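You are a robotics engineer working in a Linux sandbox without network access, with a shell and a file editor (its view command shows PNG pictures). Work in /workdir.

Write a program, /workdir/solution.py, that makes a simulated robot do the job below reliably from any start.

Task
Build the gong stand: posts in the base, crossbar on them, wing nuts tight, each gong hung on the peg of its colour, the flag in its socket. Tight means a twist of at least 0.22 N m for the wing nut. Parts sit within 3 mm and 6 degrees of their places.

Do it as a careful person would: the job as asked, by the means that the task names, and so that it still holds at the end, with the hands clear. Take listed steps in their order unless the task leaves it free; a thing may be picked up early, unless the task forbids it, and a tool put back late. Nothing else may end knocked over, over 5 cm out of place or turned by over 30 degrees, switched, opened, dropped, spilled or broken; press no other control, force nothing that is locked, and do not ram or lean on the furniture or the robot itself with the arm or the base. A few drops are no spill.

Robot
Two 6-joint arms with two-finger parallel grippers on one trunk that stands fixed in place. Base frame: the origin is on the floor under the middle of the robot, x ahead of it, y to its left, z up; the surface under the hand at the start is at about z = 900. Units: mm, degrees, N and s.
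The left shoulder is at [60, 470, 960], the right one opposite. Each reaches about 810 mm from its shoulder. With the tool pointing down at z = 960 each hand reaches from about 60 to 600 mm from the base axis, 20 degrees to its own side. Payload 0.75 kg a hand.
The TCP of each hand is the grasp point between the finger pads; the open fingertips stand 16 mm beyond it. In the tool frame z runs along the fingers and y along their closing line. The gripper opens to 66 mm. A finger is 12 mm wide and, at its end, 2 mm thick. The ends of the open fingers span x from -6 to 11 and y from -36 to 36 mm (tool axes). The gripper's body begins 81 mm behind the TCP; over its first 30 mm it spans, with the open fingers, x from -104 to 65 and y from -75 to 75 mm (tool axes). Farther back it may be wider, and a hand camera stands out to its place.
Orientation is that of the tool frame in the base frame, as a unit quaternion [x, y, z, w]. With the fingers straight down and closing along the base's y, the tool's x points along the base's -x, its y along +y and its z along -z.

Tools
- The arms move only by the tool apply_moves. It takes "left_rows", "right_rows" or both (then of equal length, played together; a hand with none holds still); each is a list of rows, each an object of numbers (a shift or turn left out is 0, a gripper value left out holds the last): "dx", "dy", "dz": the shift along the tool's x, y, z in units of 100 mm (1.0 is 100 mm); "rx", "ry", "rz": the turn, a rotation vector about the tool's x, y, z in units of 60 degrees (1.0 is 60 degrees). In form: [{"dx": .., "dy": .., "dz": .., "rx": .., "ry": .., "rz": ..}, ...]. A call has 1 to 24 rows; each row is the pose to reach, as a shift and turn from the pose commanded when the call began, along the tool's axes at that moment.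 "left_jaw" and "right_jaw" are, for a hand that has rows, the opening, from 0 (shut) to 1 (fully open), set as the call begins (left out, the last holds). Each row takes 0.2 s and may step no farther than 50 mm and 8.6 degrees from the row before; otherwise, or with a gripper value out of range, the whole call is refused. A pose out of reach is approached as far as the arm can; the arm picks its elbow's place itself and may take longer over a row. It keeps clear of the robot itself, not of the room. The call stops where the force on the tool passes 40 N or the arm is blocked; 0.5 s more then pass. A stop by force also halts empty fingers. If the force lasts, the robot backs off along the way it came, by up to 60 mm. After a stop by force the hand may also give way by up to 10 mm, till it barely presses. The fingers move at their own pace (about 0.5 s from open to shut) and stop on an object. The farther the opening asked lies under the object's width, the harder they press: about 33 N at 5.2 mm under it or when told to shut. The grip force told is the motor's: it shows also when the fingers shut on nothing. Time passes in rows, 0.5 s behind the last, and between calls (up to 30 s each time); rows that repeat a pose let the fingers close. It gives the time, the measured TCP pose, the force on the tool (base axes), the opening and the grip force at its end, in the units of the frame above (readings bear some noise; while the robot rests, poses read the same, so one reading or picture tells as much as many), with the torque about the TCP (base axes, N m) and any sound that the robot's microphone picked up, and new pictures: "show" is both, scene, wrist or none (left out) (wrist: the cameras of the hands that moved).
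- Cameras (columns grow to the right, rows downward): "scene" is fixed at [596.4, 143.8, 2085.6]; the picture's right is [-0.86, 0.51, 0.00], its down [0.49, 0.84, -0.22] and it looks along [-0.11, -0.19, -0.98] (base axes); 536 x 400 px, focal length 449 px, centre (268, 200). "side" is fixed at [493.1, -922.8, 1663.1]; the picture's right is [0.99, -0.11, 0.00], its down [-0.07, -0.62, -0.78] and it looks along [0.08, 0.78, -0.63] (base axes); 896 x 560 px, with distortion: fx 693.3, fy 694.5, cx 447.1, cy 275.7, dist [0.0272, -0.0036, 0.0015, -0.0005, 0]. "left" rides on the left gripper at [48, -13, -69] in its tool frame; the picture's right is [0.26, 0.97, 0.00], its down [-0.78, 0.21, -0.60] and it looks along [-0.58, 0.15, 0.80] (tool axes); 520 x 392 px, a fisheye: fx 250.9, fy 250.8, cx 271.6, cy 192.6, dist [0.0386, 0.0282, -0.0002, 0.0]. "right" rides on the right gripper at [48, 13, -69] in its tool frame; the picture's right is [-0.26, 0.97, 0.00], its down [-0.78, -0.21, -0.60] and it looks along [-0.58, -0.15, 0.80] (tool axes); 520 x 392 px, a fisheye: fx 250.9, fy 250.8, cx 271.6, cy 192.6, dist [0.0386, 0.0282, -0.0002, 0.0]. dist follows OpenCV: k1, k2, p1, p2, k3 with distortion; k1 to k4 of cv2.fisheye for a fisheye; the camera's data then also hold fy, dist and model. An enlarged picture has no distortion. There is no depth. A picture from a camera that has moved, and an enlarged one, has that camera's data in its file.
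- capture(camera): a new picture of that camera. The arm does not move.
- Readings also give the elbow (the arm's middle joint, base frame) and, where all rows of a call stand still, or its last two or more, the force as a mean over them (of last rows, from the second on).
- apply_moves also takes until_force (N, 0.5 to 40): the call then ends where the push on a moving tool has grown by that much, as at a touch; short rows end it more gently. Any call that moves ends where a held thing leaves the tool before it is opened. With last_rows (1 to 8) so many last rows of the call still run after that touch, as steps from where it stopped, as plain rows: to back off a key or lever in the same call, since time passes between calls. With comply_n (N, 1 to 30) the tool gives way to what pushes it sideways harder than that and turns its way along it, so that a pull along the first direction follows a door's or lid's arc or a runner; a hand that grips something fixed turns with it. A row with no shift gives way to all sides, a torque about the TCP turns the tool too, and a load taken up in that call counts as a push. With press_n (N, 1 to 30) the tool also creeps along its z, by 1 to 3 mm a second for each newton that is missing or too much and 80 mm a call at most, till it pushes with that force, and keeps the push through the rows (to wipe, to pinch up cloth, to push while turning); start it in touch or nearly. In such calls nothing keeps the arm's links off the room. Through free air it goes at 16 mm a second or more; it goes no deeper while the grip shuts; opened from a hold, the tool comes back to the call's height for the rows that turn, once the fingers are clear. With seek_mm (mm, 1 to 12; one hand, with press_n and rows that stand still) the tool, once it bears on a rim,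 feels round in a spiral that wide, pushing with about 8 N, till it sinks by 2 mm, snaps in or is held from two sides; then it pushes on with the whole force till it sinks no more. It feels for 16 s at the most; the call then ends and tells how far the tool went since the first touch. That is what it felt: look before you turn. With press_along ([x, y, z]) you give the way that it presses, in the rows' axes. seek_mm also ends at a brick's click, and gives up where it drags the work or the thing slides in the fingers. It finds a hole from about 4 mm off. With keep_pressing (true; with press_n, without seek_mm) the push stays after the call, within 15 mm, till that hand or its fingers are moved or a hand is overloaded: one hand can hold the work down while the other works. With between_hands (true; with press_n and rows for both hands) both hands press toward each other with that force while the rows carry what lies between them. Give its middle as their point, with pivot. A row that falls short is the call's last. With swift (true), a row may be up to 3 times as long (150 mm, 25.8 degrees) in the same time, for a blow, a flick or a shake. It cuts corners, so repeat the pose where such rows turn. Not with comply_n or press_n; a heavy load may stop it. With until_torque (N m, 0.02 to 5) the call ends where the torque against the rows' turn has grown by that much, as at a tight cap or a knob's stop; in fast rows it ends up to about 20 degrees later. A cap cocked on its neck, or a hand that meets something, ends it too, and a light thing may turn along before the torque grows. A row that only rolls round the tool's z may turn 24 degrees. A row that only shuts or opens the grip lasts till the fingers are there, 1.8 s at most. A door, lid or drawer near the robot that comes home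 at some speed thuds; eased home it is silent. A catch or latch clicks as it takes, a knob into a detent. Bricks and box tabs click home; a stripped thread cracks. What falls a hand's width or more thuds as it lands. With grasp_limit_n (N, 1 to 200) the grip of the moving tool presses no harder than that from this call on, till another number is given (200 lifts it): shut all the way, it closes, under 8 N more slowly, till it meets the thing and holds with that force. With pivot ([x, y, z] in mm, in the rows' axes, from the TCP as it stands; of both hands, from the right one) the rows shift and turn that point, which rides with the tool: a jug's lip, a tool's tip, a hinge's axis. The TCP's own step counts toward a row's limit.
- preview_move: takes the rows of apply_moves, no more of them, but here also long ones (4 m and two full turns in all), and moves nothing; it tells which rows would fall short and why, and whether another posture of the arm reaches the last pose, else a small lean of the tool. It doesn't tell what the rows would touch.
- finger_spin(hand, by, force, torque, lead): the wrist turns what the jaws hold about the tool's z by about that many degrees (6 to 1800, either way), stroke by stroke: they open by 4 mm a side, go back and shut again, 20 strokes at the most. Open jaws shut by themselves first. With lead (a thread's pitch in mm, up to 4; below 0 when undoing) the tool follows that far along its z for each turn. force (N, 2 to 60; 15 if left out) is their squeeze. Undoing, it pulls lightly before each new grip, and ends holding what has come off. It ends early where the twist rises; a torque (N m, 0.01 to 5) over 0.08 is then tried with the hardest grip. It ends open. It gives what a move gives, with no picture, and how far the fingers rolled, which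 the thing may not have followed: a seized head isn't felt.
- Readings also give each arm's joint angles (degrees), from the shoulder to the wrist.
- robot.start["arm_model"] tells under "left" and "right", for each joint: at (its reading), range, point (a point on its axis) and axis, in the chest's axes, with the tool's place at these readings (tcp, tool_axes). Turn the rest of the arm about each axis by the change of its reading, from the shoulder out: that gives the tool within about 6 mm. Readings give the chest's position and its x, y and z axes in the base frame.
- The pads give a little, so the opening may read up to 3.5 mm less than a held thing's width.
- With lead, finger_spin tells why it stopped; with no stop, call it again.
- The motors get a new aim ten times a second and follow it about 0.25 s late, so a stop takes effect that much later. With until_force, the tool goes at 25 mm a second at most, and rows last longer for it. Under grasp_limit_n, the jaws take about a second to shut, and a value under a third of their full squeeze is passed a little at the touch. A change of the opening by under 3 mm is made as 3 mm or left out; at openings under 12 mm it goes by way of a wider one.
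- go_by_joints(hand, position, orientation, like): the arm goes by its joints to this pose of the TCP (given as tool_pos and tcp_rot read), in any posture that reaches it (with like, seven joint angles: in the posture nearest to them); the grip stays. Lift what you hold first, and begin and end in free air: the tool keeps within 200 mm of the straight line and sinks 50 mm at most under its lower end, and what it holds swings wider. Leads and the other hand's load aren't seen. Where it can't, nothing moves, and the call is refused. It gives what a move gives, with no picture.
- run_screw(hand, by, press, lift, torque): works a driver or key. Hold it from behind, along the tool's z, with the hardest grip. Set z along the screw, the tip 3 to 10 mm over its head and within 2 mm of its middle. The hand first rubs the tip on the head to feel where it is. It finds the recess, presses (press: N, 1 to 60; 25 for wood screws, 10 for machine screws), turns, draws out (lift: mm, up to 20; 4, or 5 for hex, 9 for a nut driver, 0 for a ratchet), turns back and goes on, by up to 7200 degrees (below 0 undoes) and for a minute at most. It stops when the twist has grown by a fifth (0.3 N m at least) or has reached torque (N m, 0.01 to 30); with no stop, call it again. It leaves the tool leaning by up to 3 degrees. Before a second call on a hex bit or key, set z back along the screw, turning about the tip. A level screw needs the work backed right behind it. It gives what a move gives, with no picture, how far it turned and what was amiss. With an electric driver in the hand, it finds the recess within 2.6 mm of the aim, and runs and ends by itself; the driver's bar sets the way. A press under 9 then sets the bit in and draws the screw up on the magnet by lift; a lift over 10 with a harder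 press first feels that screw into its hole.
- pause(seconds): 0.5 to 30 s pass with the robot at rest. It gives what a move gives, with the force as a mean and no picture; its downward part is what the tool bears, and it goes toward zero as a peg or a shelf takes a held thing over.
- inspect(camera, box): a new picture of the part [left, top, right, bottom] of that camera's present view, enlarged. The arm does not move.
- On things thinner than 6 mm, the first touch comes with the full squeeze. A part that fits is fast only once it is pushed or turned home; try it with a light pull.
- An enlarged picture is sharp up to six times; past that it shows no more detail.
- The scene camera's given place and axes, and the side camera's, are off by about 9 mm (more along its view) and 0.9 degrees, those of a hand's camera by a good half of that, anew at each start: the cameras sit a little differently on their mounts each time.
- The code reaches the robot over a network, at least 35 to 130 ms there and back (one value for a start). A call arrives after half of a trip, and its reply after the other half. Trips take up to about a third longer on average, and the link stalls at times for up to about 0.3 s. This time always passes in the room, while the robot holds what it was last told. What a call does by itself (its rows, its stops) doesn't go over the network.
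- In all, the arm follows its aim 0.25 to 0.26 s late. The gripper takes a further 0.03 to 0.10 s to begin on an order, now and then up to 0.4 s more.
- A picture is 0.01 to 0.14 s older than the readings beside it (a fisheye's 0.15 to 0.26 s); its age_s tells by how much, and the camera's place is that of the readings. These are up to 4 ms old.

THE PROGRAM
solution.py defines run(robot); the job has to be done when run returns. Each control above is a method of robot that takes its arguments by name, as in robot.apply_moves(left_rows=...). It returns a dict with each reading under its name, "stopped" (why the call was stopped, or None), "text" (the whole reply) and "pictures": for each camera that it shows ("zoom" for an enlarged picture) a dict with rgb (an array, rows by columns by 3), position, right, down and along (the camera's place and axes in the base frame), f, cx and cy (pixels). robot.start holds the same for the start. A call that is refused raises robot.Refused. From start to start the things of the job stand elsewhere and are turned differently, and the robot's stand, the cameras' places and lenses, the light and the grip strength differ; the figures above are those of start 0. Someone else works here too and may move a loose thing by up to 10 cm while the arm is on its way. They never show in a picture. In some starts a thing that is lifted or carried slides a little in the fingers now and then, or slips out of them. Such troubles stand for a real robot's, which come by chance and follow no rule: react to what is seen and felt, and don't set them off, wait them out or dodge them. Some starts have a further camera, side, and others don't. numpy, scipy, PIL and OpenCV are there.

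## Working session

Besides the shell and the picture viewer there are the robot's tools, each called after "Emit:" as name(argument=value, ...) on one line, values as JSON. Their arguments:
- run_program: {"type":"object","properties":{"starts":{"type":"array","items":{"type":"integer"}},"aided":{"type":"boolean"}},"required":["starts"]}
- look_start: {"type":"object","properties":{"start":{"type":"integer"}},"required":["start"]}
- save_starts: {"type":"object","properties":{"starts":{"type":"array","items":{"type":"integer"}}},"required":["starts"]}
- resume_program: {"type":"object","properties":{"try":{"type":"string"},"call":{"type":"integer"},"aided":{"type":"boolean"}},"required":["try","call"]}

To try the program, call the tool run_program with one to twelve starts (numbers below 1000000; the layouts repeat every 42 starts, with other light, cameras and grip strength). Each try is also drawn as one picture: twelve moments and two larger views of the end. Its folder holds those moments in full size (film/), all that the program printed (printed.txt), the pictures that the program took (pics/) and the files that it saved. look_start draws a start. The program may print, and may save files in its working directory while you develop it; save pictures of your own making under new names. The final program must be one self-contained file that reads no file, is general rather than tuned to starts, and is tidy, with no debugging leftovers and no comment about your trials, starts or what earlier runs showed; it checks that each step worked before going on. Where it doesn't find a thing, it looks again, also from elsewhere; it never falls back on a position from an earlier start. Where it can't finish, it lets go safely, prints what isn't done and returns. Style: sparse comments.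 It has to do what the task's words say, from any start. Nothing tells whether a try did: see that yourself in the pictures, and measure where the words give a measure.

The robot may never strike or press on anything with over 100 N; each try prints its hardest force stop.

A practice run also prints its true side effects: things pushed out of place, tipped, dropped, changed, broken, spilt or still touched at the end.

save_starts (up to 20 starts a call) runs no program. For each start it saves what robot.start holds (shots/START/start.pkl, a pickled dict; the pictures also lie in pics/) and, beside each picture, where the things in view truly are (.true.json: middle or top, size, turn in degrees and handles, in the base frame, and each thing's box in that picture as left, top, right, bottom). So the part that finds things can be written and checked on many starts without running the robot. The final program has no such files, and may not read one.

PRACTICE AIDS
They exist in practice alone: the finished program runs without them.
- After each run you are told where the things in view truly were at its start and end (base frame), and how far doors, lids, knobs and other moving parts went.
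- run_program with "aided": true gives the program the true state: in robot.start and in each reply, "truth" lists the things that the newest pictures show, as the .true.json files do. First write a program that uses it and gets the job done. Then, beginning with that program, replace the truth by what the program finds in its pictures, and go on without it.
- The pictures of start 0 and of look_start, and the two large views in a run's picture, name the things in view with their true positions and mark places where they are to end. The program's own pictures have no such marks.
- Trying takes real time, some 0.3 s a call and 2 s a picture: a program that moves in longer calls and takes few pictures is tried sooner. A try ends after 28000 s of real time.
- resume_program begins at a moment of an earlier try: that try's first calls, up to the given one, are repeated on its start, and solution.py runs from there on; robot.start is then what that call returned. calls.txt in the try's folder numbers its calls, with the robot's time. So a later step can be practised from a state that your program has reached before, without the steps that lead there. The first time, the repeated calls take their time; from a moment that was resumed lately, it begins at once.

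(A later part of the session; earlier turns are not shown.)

```bash
cd /workdir; wc -l src/*
```

```text
   127 src/s00_geom.py
   110 src/s10_shape.py
   102 src/s15_parts.py
   211 src/s20_view.py
    95 src/s25_space.py
    71 src/s30_chain.py
   123 src/s35_world.py
   302 src/s40_arm.py
   136 src/s45_kinds.py
   200 src/s50_scene.py
   258 src/s55_survey.py
   108 src/s57_hunt.py
   447 src/s60_handle.py
   202 src/s70_join.py
   138 src/s75_nuts.py
   270 src/s80_job.py
  2900 total
```

```bash
cd /workdir; cat src/s80_job*
```

```text
# ---------------------------------------------------------------- finding things again

def clear_view(world):
    for arm in world.arms:
        if not arm.held:
            park(arm)


def aim_camera(world, points, distances, cost_of):
    """Turns the camera of the nearest empty hand that can do so on the points; gives its name, or None."""
    for arm in sorted(world.arms, key=lambda arm: norm(points[0] - arm.stand[:3, 3])):
        try:
            if not arm.held:
                go(arm, vantage(arm, points, distances, cost_of))
                return arm.name
        except NoWay:
            continue
    return None


def second_look(world, thing):
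    """Whether a hand's camera finds a thing, looking across the way in which its place is least sure."""
    blind = world.beliefs.doubt(thing, world.base, thing.centre)[1]
    flat = thing.W[:3, 1] * (thing in world.gongs.values())
    camera = aim_camera(world, at(thing.W, thing.kind.points[::7]), (170, 300), lambda ways, _: (
        4 * (ways @ blind) ** 2 + 5 * (ways[:, 2] - .5) ** 2 + 9 * np.maximum(norm(flat) / 2 - np.abs(ways @ flat), 0)))
    return world.sight(thing, [camera or "scene"])


def surveys(world, last):
    """Views of the bench from above, then by the hands' cameras, beginning where a thing was last."""
    yield Survey(world)
    spots = box_points((340, 500), (-380, -130, 130, 380), [world.table])
    if last is not None:
        spots = np.r_[[np.r_[last[:2], world.table]], spots[np.linalg.norm(spots - last, axis=1).argsort()]]
    for spot in spots:
        camera = aim_camera(world, spot + box_points((-40, 0, 40), (-40, 0, 40), [5]), (260, 400),
                            lambda ways, _: -10 * ways[:, 2])
        if camera:
            yield Survey(world, camera)


def hunt(world, thing, clue):
    """Looks at a spot from two more sides, and believes the thing there if one pose of it fits all the pictures."""
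    kind, spot, clues, side = thing.kind, clue.spot, [clue], 0 * Z
    for _ in range(2):
        camera = aim_camera(world, spot + box_points((-20, 0, 20), (-20, 0, 20), (0, 12)), np.add((160, 240), kind.size / 2),
                            lambda ways, _: 8 * (ways[:, 2] - .6) ** 2 + 6 * np.abs(ways @ side))
        view = camera and world.picture(camera, spot[None], kind.size / 2 + 35)
        if not view or view.dist is not None:
            return False
        clues.append(Clue(view, kind, spot, world.screens(camera)))
        side = unit((view.T[:3, 3] - spot) * (1, 1, 0))
    quality, W = best_pose(clues, world.table)
    W = max((V for V in W @ np.array(turned(0 * Z, 90)) if kind.apart(at(V, kind.points), W) < .5), key=lambda V: V[2, 1])
    twins = [other for other in world.things if other.found and other.kind is kind]
    if quality < .4 or any(kind.apart(twin.centre[None], W) < 3 for twin in twins):
        return False
    thing.put(W, (1.5, 1.5, 1.5, 3, 3, 3), world.cameras[camera], pose(at(W, kind.centre)))
    thing.attach(None)
    thing.found = True
    return world.observe(view, camera, thing) is not False


def sightings(world, thing, last):
    """Tries one likely place for a thing after another; yields whether it seems to be there."""
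    tried = []
    for survey in surveys(world, last):
        if last is None or thing.kind.size > 150:
            yield survey.find(thing, last)
            continue
        for clue in survey.clues(thing, last, tried)[:4 if survey.camera == "scene" else 2]:
            tried.append(clue.spot)
            yield hunt(world, thing, clue)


def locate(world, thing, last=None):
    """Finds a thing on the bench; one that can be gripped is then looked at from close by."""
    before, fixture = thing.W, thing.found and not thing.kind.grips
    thing.found = fixture
    for seen in sightings(world, thing, last):
        if seen and (not thing.kind.grips or second_look(world, thing) and (world.lay(thing) or second_look(world, thing))):
            world.clutter = [b for b in world.clutter if thing.kind.cloud.gaps(thing.W, [b])[0] > 0]
            thing.mounted = False
            return
        thing.put(before, (5, 5, .5, .5, .5, 3))
        thing.found = fixture
    raise Trouble("the %s is nowhere to be seen" % thing.name)


def is_at(world, thing, parent, T):
    """Whether a thing is in its seat or its holder, which may have been moved."""
    carrier, before = world.base if parent.rides_on(world.base) else parent, thing.W
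    stood_there = thing.parent is parent
    if not stood_there:
        thing.put(parent.W @ T, (1, 1, 2, 3, 3, 8), parent)
    if thing.kind.rolls:
        thing.loosen((0, 0, 0, 0, 0, 30))
    thing.found = True
    if world.sight(carrier, ["scene"]) and second_look(world, thing):
        return True
    if stood_there:
        locate(world, carrier, carrier.centre)
        if second_look(world, thing):
            return True
        before = thing.W
    thing.put(before, 6 * [1])
    thing.found = False
    return False


def refind(world, thing):
    """Looks for a thing that has gone astray: in its seat and its holder if it was near them, then on the bench."""
    clear_view(world)
    pinned = world.bar.mounted if thing in world.posts else thing is world.bar and any(nut.mounted for nut in world.nuts)
    for parent, T in (haunt[:2] for haunt in (thing.place, thing.home) if haunt):
        if norm((at(parent.W @ T, thing.kind.centre) - thing.centre)[:2]) < 50 and is_at(world, thing, parent, T):
            thing.mounted = pinned or bool(thing.place) and thing.in_place()
            return
    if pinned:
        thing.put(thing.place.parent.W @ thing.place.T, (1, 1, .5, 1, 1, 1), thing.place.parent)
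        thing.found = True
    else:
        locate(world, thing, thing.centre)


# ---------------------------------------------------------------- the job

Step = collections.namedtuple("Step", "name thing do tightens", defaults=(False,))
TRIES = 9


def fill_holders(world, survey):
    """Believes the posts, the flag and the gongs into their holders, as the pictures show them."""
    holder, things = world.post_holder, (*world.posts, world.flag)
    layouts = [[pose(R=rot(Z, a)) @ pose((x, 0, 5)) for x in (-50, 0, 50)] for a in (0, 180)]
    view = world.picture("scene", at(holder.W, box_points((-90, 90), (-20, 20), (0, 140))))
    fits = [Fit(view, [(thing.kind.shape, holder.W @ T) for thing, T in zip(things, layout)],
                np.diag([2, 2, 2, .5, .5, .5]), holder.centre, world.screens("scene")) for layout in layouts]
    for thing, T in zip(things, layouts[int(fits[1].quality > fits[0].quality)]):
        thing.put(holder.W @ T, (.5, .5, .3, 1.5, 1.5, 3), holder)
        thing.found, thing.home = True, (holder, T)
    holder = world.gong_holder
    plates = [at(holder.W @ T, box_points((-9, 9), (-2, 2), (15, 55))) for T in GONG_SLOTS]
    for gong, T in zip(map(world.gongs.get, survey.match_colours(plates)), GONG_SLOTS):
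        gong.put(holder.W @ T, (.5, .3, .2, 1, .3, .7), holder)
        gong.found, gong.home = True, (holder, T)


def get_ready(world):
    def find(thing):
        if not survey.find(thing):
            locate(world, thing)

    world.clutter = [box((200, 1200), (-900, 900), (world.table, world.table + 160))]
    for arm in world.arms:
        arm.go_by_joints(arm.q - (0, 3, 0, 0, 0, 0))
    clear_view(world)
    survey = Survey(world)
    world.rim = survey.outline()
    for thing in (world.base, world.gong_holder, world.post_holder):
        find(thing)
    fill_holders(world, survey)
    find(world.bar)
    collars = [at(world.bar.W, box_points((x - 4, x + 4), (-18, -11), (10, 13))) for x in PEGS]
    world.pegs = dict(zip(survey.match_colours(collars), PEGS))
    world.clutter = survey.clutter()
    for arm, holder in zip(world.arms, sorted((world.gong_holder, world.post_holder), key=lambda h: -h.centre[1])):
        front, saved = world.base.centre - 40 * X, world.beliefs.saved()
        middle = (front + holder.centre) / 2
        for _ in range(3):
            world.beliefs.restore(saved)
            for each in world.arms:
                each.take_readings(each.reply)
            if calibrate(arm, [front, middle, front, middle, middle, holder.centre]):
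                break
        park(arm)
    for nut in world.nuts:
        find(nut)
    world.first, world.clutter = survey, survey.clutter()
    world.rim = np.r_[survey.outline(), [(1, 0, -world.base.centre[0] - 35)]]


def stages_of(world):
    """The steps of the job; within a stage their order is free."""
    do = functools.partial
    pairs = list(zip(sorted(world.nuts, key=lambda nut: -nut.centre[1]), world.posts))
    return [[Step("a post in the base", post, do(set_post, world, post, x)) for post, x in zip(world.posts, (-SPAN, SPAN))],
            [Step("the crossbar on the posts", world.bar, do(lay_bar, world))],
            [Step("a wing nut on its stud", nut, do(start_nut, world, nut, post)) for nut, post in pairs],
            [Step("a wing nut tight", nut, do(tighten, world, nut, post), True) for nut, post in pairs],
            [Step("the %s on its peg" % gong.name, gong, do(hang_gong, world, colour))
             for colour, gong in sorted(world.gongs.items(), key=lambda item: item[1].centre[0])],
            [Step("the flag in its socket", world.flag, do(set_flag, world))]]


def undone(world, steps):
    return [step for step in steps
            if not (step.thing.found and step.thing.mounted) or step.tightens and step.thing not in world.tight]


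def attempt(world, step, trouble, afresh):
    """Puts right what went wrong last, then does the step."""
    for arm in world.arms:
        if arm.held and (afresh or arm.held is not step.thing or isinstance(trouble, Slipped) and trouble.arm is arm):
            shed(arm)
    if isinstance(trouble, Lost):
        refind(world, trouble.thing)
    if not step.thing.found:
        refind(world, step.thing)
    if undone(world, [step]) and step.thing.mounted == step.tightens:
        step.do()


def look_over(world):
    """Checks that what was hung and stuck on the stand is still there."""
    for half in (-1, 1):
        things = [thing for thing in (*world.gongs.values(), world.flag)
                  if (half * at(inv(world.bar.W), thing.W[:3, 3])[0] > -half * 5)]
        points = np.vstack([at(thing.W, thing.kind.points[::15]) for thing in things])
        front = unit(.4 * Z - world.bar.W[:3, 1])
        camera = aim_camera(world, points, (200, 330), lambda ways, _: -10 * ways @ front)
        for thing in things:
            thing.loosen((1, 1, 1, 2, 2, 3), thing.W @ pose(thing.place.tips[0]))
        for thing, seen in zip(things, world.look(camera or "scene", [world.bar] + things)[1:]):
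            thing.found = bool(seen) and thing.in_place()


def build(world, stages):
    failures, trouble, checks = collections.defaultdict(list), None, 0
    while True:
        steps = next(filter(None, (undone(world, stage) for stage in stages)), None)
        if steps:
            step = min(steps, key=lambda step: len(failures[step]) // 3)
            if len(failures[step]) >= TRIES:
                raise failures[step][-1]
            try:
                trouble = attempt(world, step, trouble, len(failures[step]) % 3 == 0)
            except (Trouble, ValueError, IndexError) as why:
                world.report(why)
                trouble = why
                failures[step].append(why)
        elif checks < 2:
            look_over(world)
            checks += 1 if any(undone(world, stage) for stage in stages) else 2
        else:
            return


def withdraw(world):
    for arm, _ in itertools.product(world.arms, range(2)):
        try:
            if arm.held:
                shed(arm)
            park(arm)
        except Trouble as trouble:
            print("The %s hand can't withdraw yet: %s." % (arm.name, trouble))


def run(robot):
    world, stages = World(robot), None
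    try:
        get_ready(world)
        stages = stages_of(world)
        build(world, stages)
    except (Trouble, ValueError, IndexError) as trouble:
        print("Gave up: %s." % trouble)
    withdraw(world)
    left = [step.name for stage in stages or stages_of(world) for step in undone(world, stage)]
    print("Not done: %s." % ", ".join(left) if left else "The gong stand is built.")
```

```bash
cd /workdir; cat src/s60_handle*
```

```text
# ---------------------------------------------------------------- looking, picking and passing

Hold = collections.namedtuple("Hold", "cost arm grip q W play", defaults=(PLAY,))


def joint_cost(a, b):
    return np.abs(a - b) @ (1, 1, 1, .5, .5, .3) / 100


def park(arm, ask_way=True):
    q, other = np.array([25.0 * arm.side, -14, 96, 0, 95, 0]), arm.world.other(arm)
    try:
        if np.abs(arm.q - q).max() > 4:
            arm.travel(q)
    except NoWay:
        if other.held or not ask_way:
            raise
        park(other, False)
        arm.travel(q)


def go(arm, q):
    """Travels there; the other arm makes room if it has to."""
    other = arm.world.other(arm)
    if not other.held and arm.gaps(q, other.boxes(), arm.width, arm.load())[0] < 14:
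        park(other)
    try:
        arm.travel(q)
    except NoWay:
        if other.held:
            raise
        park(other)
        arm.travel(q)


def vantage(arm, points, distances, cost_of, keep_off=(), count=4000):
    """A posture from which the arm's camera sees the points; cost_of rates ways from them to the camera and joints."""
    world, point = arm.world, points.mean(0)
    ways = unit(RNG.normal(size=(count, 3)) + unit(arm.stand[:3, 3] + 400 * Z - point))
    sight = unit(np.array([-.2, .06 * arm.side, 1]) + RNG.normal(size=(count, 3)) * .08)
    spin = RNG.normal(size=(count, 3))
    bases = [np.stack([z, unit(np.cross(z, y)), unit(np.cross(z, np.cross(z, y)))], -1)
             for z, y in ((-ways, spin), (sight, Y))]
    W = np.tile(np.eye(4), (count, 1, 1))
    W[:, :3, :3] = bases[0] @ bases[1].swapaxes(1, 2)
    eyes = point + ways * RNG.uniform(*distances, (count, 1))
    W[:, :3, 3] = eyes - W[:, :3, :3] @ arm.camera.T[:3, 3]
    both, margin = arm.solve(W)
    k, branch = np.nonzero((margin > 3) & (W[:, 0, 3, None] > 190))
    q = both[k, branch]
    cost = cost_of(ways[k], q) + joint_cost(q, arm.q)
    boxes, screens = sum(world.obstacles(arm), list(keep_off)), world.screens(arm.name)
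    screens = [(shape, T) for shape, T in screens if norm(T[:3, 3] - arm.W[:3, 3]) > 40]
    order = np.argsort(cost)[:300]
    best, least = None, np.inf
    for i in order[arm.gaps(q[order], boxes, arm.width, arm.load()) > 14][:25]:
        hidden = np.any([shape.hides(at(inv(T), eyes[k[i]]), at(inv(T), points), -1) for shape, T in screens], 0)
        if cost[i] + 10 * hidden.mean() < least:
            best, least = q[i], cost[i] + 10 * hidden.mean()
    if best is None:
        raise NoWay("no place for the %s camera" % arm.name)
    return best


def calibrate(arm, marks):
    """Learns how the camera sits and how the joints' zeros are off; tells whether the pictures then agree."""
    world, shots = arm.world, []
    still = world.base, world.bar, world.gong_holder, world.post_holder
    for mark in marks:
        def cost_of(ways, q):
            fresh = [np.linalg.norm((q - seen) * (1, 1, 1, 1, 1, .4), axis=1) for seen, _, _ in shots]
            return 30 * np.maximum(.6 - ways[:, 2], 0) - np.min(fresh + [np.full(len(q), 100)], 0) / 20

        go(arm, vantage(arm, mark[None], (200, 300) if shots else (260, 340), cost_of))
        view = world.picture(arm.name)
        shots.append((arm.q, arm.reply, view))
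        world.observe(view, arm.name, *still, slack=(3, 1), least=.37)
        for thing in still:
            world.observe(view, arm.name, thing, least=.55)
    # Only the fingers stay dark through all the pictures.
    fingers, brightest = copy.copy(view), np.max([view.image for _, _, view in shots], 0)
    fingers.maps, fingers.image = {}, np.maximum(brightest, .5 * np.median(brightest))
    fingers.rgb = fingers.image.astype(np.uint8)
    if not world.observe(fingers, arm.name, arm.tool, slack=(3, .1), least=.7):
        return False
    agreeing = 0
    for _, reply, view in shots:
        arm.take_readings(reply)
        verdicts = [world.observe(view, arm.name, thing, least=.55) for thing in still]
        agreeing += verdicts.count(True) >= max(1, verdicts.count(False))
        view.maps.clear()
    return agreeing >= len(shots) - 1


def reaches(arm, tools, way, back=40):
    """The arm's joints at tool poses, backed off from them and moved along the way; and how awkward that is."""
    moved = tools.copy()
    moved[..., :3, 3] += way
    both, margin = arm.solve(np.stack([tools, backed(tools, back), moved], -3))
    margin, both = np.minimum(margin.min(-2), 40 - np.ptp(both, axis=-3).max(-1)), both.swapaxes(-2, -3)
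    cost = 12 / (1 + np.abs(margin) / 4) + joint_cost(both[..., 0, :], arm.q) / 2
    return both, np.where(margin > 0, cost, np.inf)


def holds(arm, poses, way, grips, boxes, play, suits=lambda W: 0):
    """The grips with which an arm can have a thing at one of the poses, move it along the way, and come or go empty."""
    if not grips:
        return []
    tools = np.array(poses) @ np.array([grip.T for grip in grips])[:, None]
    both, costs = reaches(arm, tools, way)
    both = both.reshape(len(grips), -1, 3, 6)
    blind = 8 * np.maximum(-tools[..., :3, 0] @ unit(way), 0)
    costs = (costs + (blind + [suits(W) for W in poses])[..., None]).reshape(len(grips), -1)
    widths, found = np.array([grip.width for grip in grips]), {}
    for rank, choice in enumerate(costs.argsort(1).T[:16]):
        wanted = np.isfinite(costs[np.arange(len(grips)), choice]) & [rank < 3 or k not in found for k in range(len(grips))]
        for width in set(widths[wanted]):
            i = np.flatnonzero(wanted & (widths == width))
            gap = np.full(len(i), np.inf)
            for mix, room in (((1, 0, 0), play), ((.7, .3, 0), play), ((0, 1, 0), play), ((0, 0, 1), 0)):
                free = gap > .5
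                gap[free] = np.minimum(gap[free], arm.gaps(mix @ both[i[free], choice[i[free]]], boxes, width + room))
            for k, g in zip(i[gap > .5], gap[gap > .5]):
                hold = Hold(costs[k, choice[k]] + 14 / (1 + g) + grips[k].cost, arm, grips[k], both[k, choice[k], 0],
                            poses[choice[k] // 2], play)
                found[k] = min(hold, found.get(k, hold), key=COST)
    return sorted(found.values(), key=COST)


def can_share(first, second, room):
    """Whether two hands can hold a thing at once, the second coming in and the first going off."""
    return first.T[:3, 2] @ second.T[:3, 2] < .3 and all(
        hand_cloud(round(a.width + PLAY)).gaps([backed(a.T, d) for d in (0, 20, 45)],
                                               placed_boxes(hand_boxes(b.width), b.T)).min() > room
        for a, b in ((first, second), (second, first)))


def meeting(thing, giver, given, taker, taken, boxes, count=600):
    """Joints of both arms for passing a thing low over the bench, or None."""
    world = giver.world
    across = unit(given.T[:3, 2] - taken.T[:3, 2])
    R = (Rotation.from_rotvec(RNG.normal(size=(count, 3)) * .45).as_matrix() @ frame(-giver.side * Y, X)
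         @ turns(2, RNG.uniform(0, 360, count)) @ frame(across, RNG.normal(size=3)).T)
    spot = world.base.centre + RNG.uniform((-170, -130, 60), (10, 130, 290), (count, 3))
    W = np.tile(np.eye(4), (count, 1, 1))
    W[:, :3, :3], W[:, :3, 3] = R, spot - R @ thing.kind.centre
    cost, joints = (spot[:, 2] - world.table) / 60 + np.maximum(80 - world.inland(spot), 0) / 15, []
    for arm, grip in ((giver, given), (taker, taken)):
        both, costs = reaches(arm, W @ grip.T, 5 * Z, 60)
        cost = cost + costs.min(1)
        joints.append(both[np.arange(count), costs.argmin(1)])
    for order in np.array_split(np.argsort(cost)[:np.isfinite(cost).sum()], 6):
        order = order[thing.kind.cloud.gaps(W[order], boxes) > 14]
        for arm, grip, q in ((giver, given, joints[0]), (taker, taken, joints[1])):
            for k in (0, 1):
                order = order[arm.gaps(q[order, k], boxes, grip.width + PLAY) > 12]
        if len(order):
            return joints[0][order[0], 0], joints[1][order[0], 0]
    return None


def free_spots(world, thing, boxes, count=2500):
    """Poses in which a thing could lie on the bench, and how cramped it is there."""
    spots = RNG.uniform((230, -330, world.table + 2), (world.base.centre[0] + 60, 330, world.table + 2), (count, 3))
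    poses = np.tile(np.eye(4), (count, 1, 1))
    poses[:, :3, :3], poses[:, :3, 3] = turns(2, RNG.uniform(0, 360, count)), spots
    rests = [T for T in thing.kind.rests if abs(T[2, 2] - thing.kind.rests[0][2, 2]) < .1]
    poses = poses @ max(rests, key=lambda T: T[2, :3] @ thing.W[2, :3])
    room = np.min([box_distance(at(inv(T), spots), half) for T, half in boxes[1:]] + [world.inland(spots) - 15], 0)
    good = np.flatnonzero(room > 12)
    good = good[thing.kind.cloud.gaps(poses[good], boxes[1:]) > 8]
    return poses[good], np.maximum(60 - room[good], 0) / 3


def relay(world, thing, starts, ends, boxes):
    """A first hold, and one to lay the thing down so that it can be taken up in a grip that ends the job."""
    poses, cramped = free_spots(world, thing, boxes)
    groups, total = [], cramped
    for group in (starts, ends):
        group = [h for h in group if len(poses) and
                 hand_cloud(round(h.grip.width + PLAY)).gaps(poses[0] @ h.grip.T, boxes[:1])[0] > 2][:24]
        if not group:
            return None
        total = total + np.min([h.cost + reaches(h.arm, poses @ h.grip.T, 30 * Z)[1].min(1) for h in group], 0)
        groups.append(group)
    options = []
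    for k in np.argsort(total)[:min(40, np.isfinite(total).sum())]:
        downs, ups = ([(h.cost + there.cost, h, there) for arm in world.arms for there in
                       holds(arm, [poses[k]], 30 * Z, [h.grip for h in group if h.arm is arm], boxes, PLAY)
                       for h in group if h.arm is arm and h.grip is there.grip] for group in groups)
        options += [(cost + min(map(COST, ups)) + cramped[k], a, b) for cost, a, b in downs if ups]
        if len(options) > 8:
            break
    return min(options, key=COST)[1:] if options else None


def plan(world, thing, goals, way, lift, suits, play):
    """The hold of a thing where it is now, and the next: at a goal, in the other hand or on a free spot."""
    boxes, kind = world.fixed_boxes([thing]), thing.kind
    holder = next((arm for arm in world.arms if arm.held is thing), None)
    if holder:
        starts = [Hold(0.0, holder, Grip(inv(thing.W) @ holder.W, holder.grip.width), holder.q, thing.W)]
    else:
        starts = sorted((h for arm in world.arms for h in holds(arm, [thing.W], lift, kind.grips, boxes, play)), key=COST)
    ends = sorted((h for arm in world.arms for h in
                   holds(arm, goals, way, kind.grips + [h.grip for h in starts if arm is holder], boxes, 6, suits)), key=COST)
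    chains = [(a.cost + b.cost - a.grip.cost, a, b) for a in starts for b in ends if a.arm is b.arm and a.grip is b.grip]
    passable, room = kind.size > 50, 2 if holder else 3.5
    chains += [(a.cost + b.cost + 25, a, b) for a in starts for b in ends
               if passable and a.arm is not b.arm and a.grip.T[:3, 2] @ b.grip.T[:3, 2] < .3]
    for _, a, b in sorted(chains, key=COST)[:1500]:
        if a.arm is b.arm or can_share(a.grip, b.grip, room) and meeting(thing, a.arm, a.grip, b.arm, b.grip, boxes):
            return a, b
    for a, b in sorted(itertools.product(starts[:8], ends[:8]), key=lambda pair: pair[0].cost + pair[1].cost):
        helper = world.other(a.arm)
        for grip in kind.grips if a.arm is b.arm and passable else ():
            if (grip.cost < 10 and can_share(a.grip, grip, room) and can_share(grip, b.grip, 3.5)
                    and meeting(thing, a.arm, a.grip, helper, grip, boxes)
                    and meeting(thing, helper, grip, b.arm, b.grip, boxes)):
                return a, Hold(0.0, helper, grip, None, None)
    return relay(world, thing, starts, ends, boxes)


def close_on(arm, thing, grip):
    """Comes the last way in, shuts the fingers and checks that the thing is between them."""
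    world = arm.world
    arm.line(backed(thing.W @ grip.T, 22))
    arm.settle(backed(thing.W @ grip.T, 22), 1.5)
    if world.look(arm.name, [thing])[0] is False:
        arm.line(backed(arm.W, 30))
        raise Lost(thing)
    W = thing.W @ grip.T
    arm.line(W, 6)
    arm.settle(W, .9, tries=4)
    if grip.skims and hand_cloud(round(arm.width)).gaps(W, world.fixed_boxes([thing]))[0] < 2.5:
        arm.line(shifted(W, -1.5 * Z), touching=True)
    opening = arm.width
    arm.set_jaw(0)
    if not -grip.yields < arm.width - grip.width < 2.5:
        arm.set_jaw(opening)
        arm.line(backed(arm.W, 40))
        raise Lost(thing)
    arm.grip = grip._replace(width=arm.width)


def reach_for(hold, thing):
    arm, grip = hold.arm, hold.grip
    arm.set_jaw(grip.width + hold.play)
    go(arm, arm.nearest(backed(thing.W @ grip.T, 40), hold.q))
    if not any(arm.world.look(arm.name, [thing], slacks=[(2, 3)])):
        raise Lost(thing)
    close_on(arm, thing, grip)


def take_over(arm, thing):
    """From now on the thing rides in this hand, centred between its pads."""
    pinch = arm.W @ pose((4.5, 0, 10))
    thing.attach(arm.tool)
    thing.loosen((.4, 1, .4, 2, 1.5, 2), pinch)
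    rest = arm.W @ inv(arm.grip.T)
    arm.world.beliefs.tell(Marker(thing, inv(rest) @ pinch), arm.tool, pinch, (9, .3, 9, 2.5, 30, 2.5))
    arm.held, thing.mounted = thing, False


def pick(hold, thing, lift):
    arm, support = hold.arm, thing.parent
    reach_for(hold, thing)
    take_over(arm, thing)
    arm.line(shifted(arm.W, lift), 6, touching=True)
    if support:
        support.loosen((1, 1, 0, 0, 0, .7))
    check_held(arm)


def check_held(arm):
    """Measures anew how the thing sits in the fingers, as it may have slid."""
    world, thing = arm.world, arm.held
    for slide in (1.5, 4, 8):
        thing.loosen(slide * np.array([1, .05, 1, .3, 2, .3]), arm.W @ pose((4.5, 0, 10)))
        if world.look(arm.name, [thing], slacks=[(1, 1)])[0] is not False:
            return
    if not world.look("scene", [thing])[0]:
        raise Slipped(arm)


def let_go(arm, clear=45):
    thing, arm.held = arm.held, None
    if thing.parent is arm.tool:
        thing.attach(None)
    arm.set_jaw(arm.width + 10)
    with contextlib.suppress(NoWay):
        arm.line(backed(arm.W, clear))


def put_down(hold):
    arm = hold.arm
    thing, world = arm.held, arm.world
    go(arm, arm.nearest(shifted(hold.W, 30 * Z) @ inv(thing.W) @ arm.W, hold.q))
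    check_held(arm)
    W = hold.W @ inv(thing.W) @ arm.W
    arm.line(W, 6)
    arm.settle(W, 1.2, tries=3)
    let_go(arm)
    thing.loosen((2, 2, 2, 4, 4, 4), pose(thing.centre))
    world.lay(thing)
    if not world.look(arm.name, [thing])[0]:
        raise Lost(thing)


def shed(arm):
    """Empties a hand whose hold can't be trusted, low over a free spot if something is still in it."""
    world, thing = arm.world, arm.held
    if arm.width > 2:
        arm.grip = arm.grip._replace(width=arm.width)
        boxes, inside = world.fixed_boxes(), inv(arm.W) @ thing.W
        spots, cramped = free_spots(world, thing, boxes)
        for spot in spots[np.argsort(cramped + np.linalg.norm(spots[:, :3, 3] - arm.W[:3, 3], axis=1) / 30)[:60]]:
            W = pose(spot[:3, 3], frame(unit(spot[:3, 3] - arm.stand[:3, 3]) - 2 * Z, arm.W[:3, 1]))
            W[2, 3] += world.table + 6 - min(at(W @ inside, thing.kind.points)[:, 2].min(), W[2, 3] - 25)
            found = holds(arm, [W @ inside], 30 * Z, [arm.grip._replace(T=inv(inside))], boxes, PLAY)
            if found:
                go(arm, arm.nearest(shifted(W, 30 * Z), found[0].q))
                arm.line(W, 6)
                break
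    thing.found = False
    let_go(arm, 30)


def pass_to(taker, grip, thing):
    world = taker.world
    giver = world.other(taker)
    given = giver.grip._replace(T=inv(thing.W) @ giver.W)
    joints = meeting(thing, giver, given, taker, grip, world.fixed_boxes(), 3000)
    if not joints:
        raise Trouble("no room to pass the %s" % thing.name)
    if taker.gaps(taker.q, giver.boxes(joints[0]), taker.width)[0] < 14:
        park(taker)
    go(giver, joints[0])
    check_held(giver)
    taker.set_jaw(grip.width + PLAY)
    taker.travel(taker.nearest(backed(thing.W @ grip.T, 60), joints[1]))
    world.look(taker.name, [thing], slacks=[(2, 2), (4, 4)])
    try:
        close_on(taker, thing, grip)
    except Lost:
        raise Trouble("the %s hand missed the %s" % (taker.name, thing.name))
    take_over(taker, thing)
    let_go(giver, 55)
    check_held(taker)


def pushes(world, thing, boxes):
    """Shifts along the bench that are free for a thing, and how cramped it would lie after them."""
    shifts = np.array([length * rot(Z, a) @ X for a in range(0, 360, 15) for length in (30, 50, 75)])
    sweep = np.array([[shifted(thing.W, share * shift + 2 * Z) for share in (.25, .5, .75, 1)] for shift in shifts])
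    need = min(thing.kind.cloud.gaps(shifted(thing.W, 2 * Z), boxes)[0] - .7, 1)
    ends = thing.centre + shifts
    free = (thing.kind.cloud.gaps(sweep, boxes).reshape(-1, 4).min(1) > need) & (
        world.inland(ends) > min(world.inland(thing.centre) + 5, 25))
    room = np.minimum(np.min([box_distance(at(inv(T), ends + up * Z), half) for T, half in boxes for up in (50, 110)], 0), 120)
    cost = (np.maximum(60 - world.inland(ends), 0) - room) / 3 - thing.kind.cloud.gaps(sweep[:, -1], boxes)
    return shifts[free], cost[free]


def rake(world, thing, count=20000):
    """Draws a thing that no grip reaches into the open: the fingertips push it from behind, or bear on it if flat."""
    boxes, points = world.fixed_boxes([thing]), at(thing.W, thing.kind.points)
    shifts, cramped = pushes(world, thing, boxes[1:])
    floor, height, options = points[:, 2].min(), np.ptp(points[:, 2]), []
    for arm, width, on_top in itertools.product(world.arms, (0, 14), {False, height < 12}) if len(shifts) else ():
        k = RNG.integers(len(shifts), size=count)
        ahead, W = unit(shifts[k]), np.tile(np.eye(4), (count, 1, 1))
        lean, towards, roll = RNG.uniform((0, 0, 0), (55, 360, 360), (count, 3)).T
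        W[:, :3, :3] = turns(2, towards) @ turns(1, 180 - lean) @ turns(2, roll)
        tips = box_points((-.3, 9.4), (-width / 2 - 2.6, width / 2 + 2.6), [16]) @ W[:, :3, :3].swapaxes(1, 2)
        lowest = tips[np.arange(count), tips[..., 2].argmin(1)]
        if on_top:
            face = points[points[:, 2] > floor + height / 2]
            W[:, :3, 3] = .7 * face[RNG.integers(len(face), size=count)] + .3 * face.mean(0) - lowest + Z
        else:
            W[:, :3, 3] = thing.centre - ahead * RNG.uniform(6, thing.kind.size / 2 + 10, (count, 1)) - tips.mean(1)
            W[:, 2, 3] = floor + np.clip(height / 3 - 1, .3, 4) - lowest[:, 2]
        cost = cramped[k] + 6 * on_top + lean / 10 + np.ptp(tips[..., 2], axis=1) + 5 * (not width)
        cost += 6 * np.abs((W[:, :3, 1] * ahead).sum(1))
        both, costs = reaches(arm, W, shifts[k])
        cost, q = cost + costs.min(1), both[np.arange(count), costs.argmin(1)]
        for order in np.array_split(np.argsort(cost)[:np.isfinite(cost).sum()], 12):
            if not on_top:
                gap = hand_cloud(width).gaps(W[order], thing.boxes)
                order = order[(gap > 2) & (gap < 7)]
                order = order[arm.gaps(q[order, 1], thing.boxes, width) > 2]
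            for mix in ((1, 0, 0), (0, 0, 1), (.5, 0, .5), (0, 1, 0)):
                order = order[arm.gaps(mix @ q[order], boxes, width) > .5]
            if len(order):
                i = order[0]
                options.append((cost[i], arm, width, q[i, 0], inv(thing.W) @ W[i], shifts[k[i]], on_top))
                break
    if not options:
        raise Trouble("no hand gets at the %s" % thing.name)
    _, arm, width, q, T, shift, on_top = min(options, key=COST)
    arm.set_jaw(width)
    go(arm, arm.nearest(backed(thing.W @ T, 40), q))
    arm.line(backed(thing.W @ T, 22))
    world.look(arm.name, [thing])
    W = thing.W @ T
    arm.line(W, 6)
    arm.settle(W, .9, tries=4)
    W = shifted(W, -Z * (5 if on_top else 1.5 * (height < 8)))
    arm.line(W, touching=True)
    arm.line(shifted(W, shift), 6, W, touching=True)
    thing.put(shifted(thing.W, shift), 6 * [5])
    arm.line(backed(shifted(arm.W, 4 * Z - 4 * unit(shift)), 30), touching=True)


def move_out(world, thing, lift):
    """Where no plan serves, a loose thing is taken in any grip and let go on a free spot, or else raked out."""
    if thing.parent is None:
        boxes = world.fixed_boxes([thing])
        found = [h for arm in world.arms for h in holds(arm, [thing.W], lift, thing.kind.grips, boxes, PLAY / 2)]
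        if found:
            pick(min(found, key=COST), thing, lift)
        else:
            rake(world, thing)
    for arm in world.arms:
        if arm.held:
            shed(arm)


def bring(world, thing, goals, way, lift, suits=lambda W: 0):
    """Gets a thing into a hand that can put it at one of the goals; returns that hold."""
    for _ in range(7):
        pair = plan(world, thing, goals, way, lift, suits, PLAY) or plan(world, thing, goals, way, lift, suits, PLAY / 2)
        if not pair:
            if world.trim_clutter():
                continue
            move_out(world, thing, lift)
            raise Lost(thing)
        now, then = pair
        if now.arm.held is not thing:
            pick(now, thing, lift)
        elif then.arm is not now.arm:
            pass_to(then.arm, then.grip, thing)
        elif any(then.W is goal for goal in goals):
            return then
        else:
            put_down(then)
    raise Trouble("the %s can't be brought to its place" % thing.name)
```

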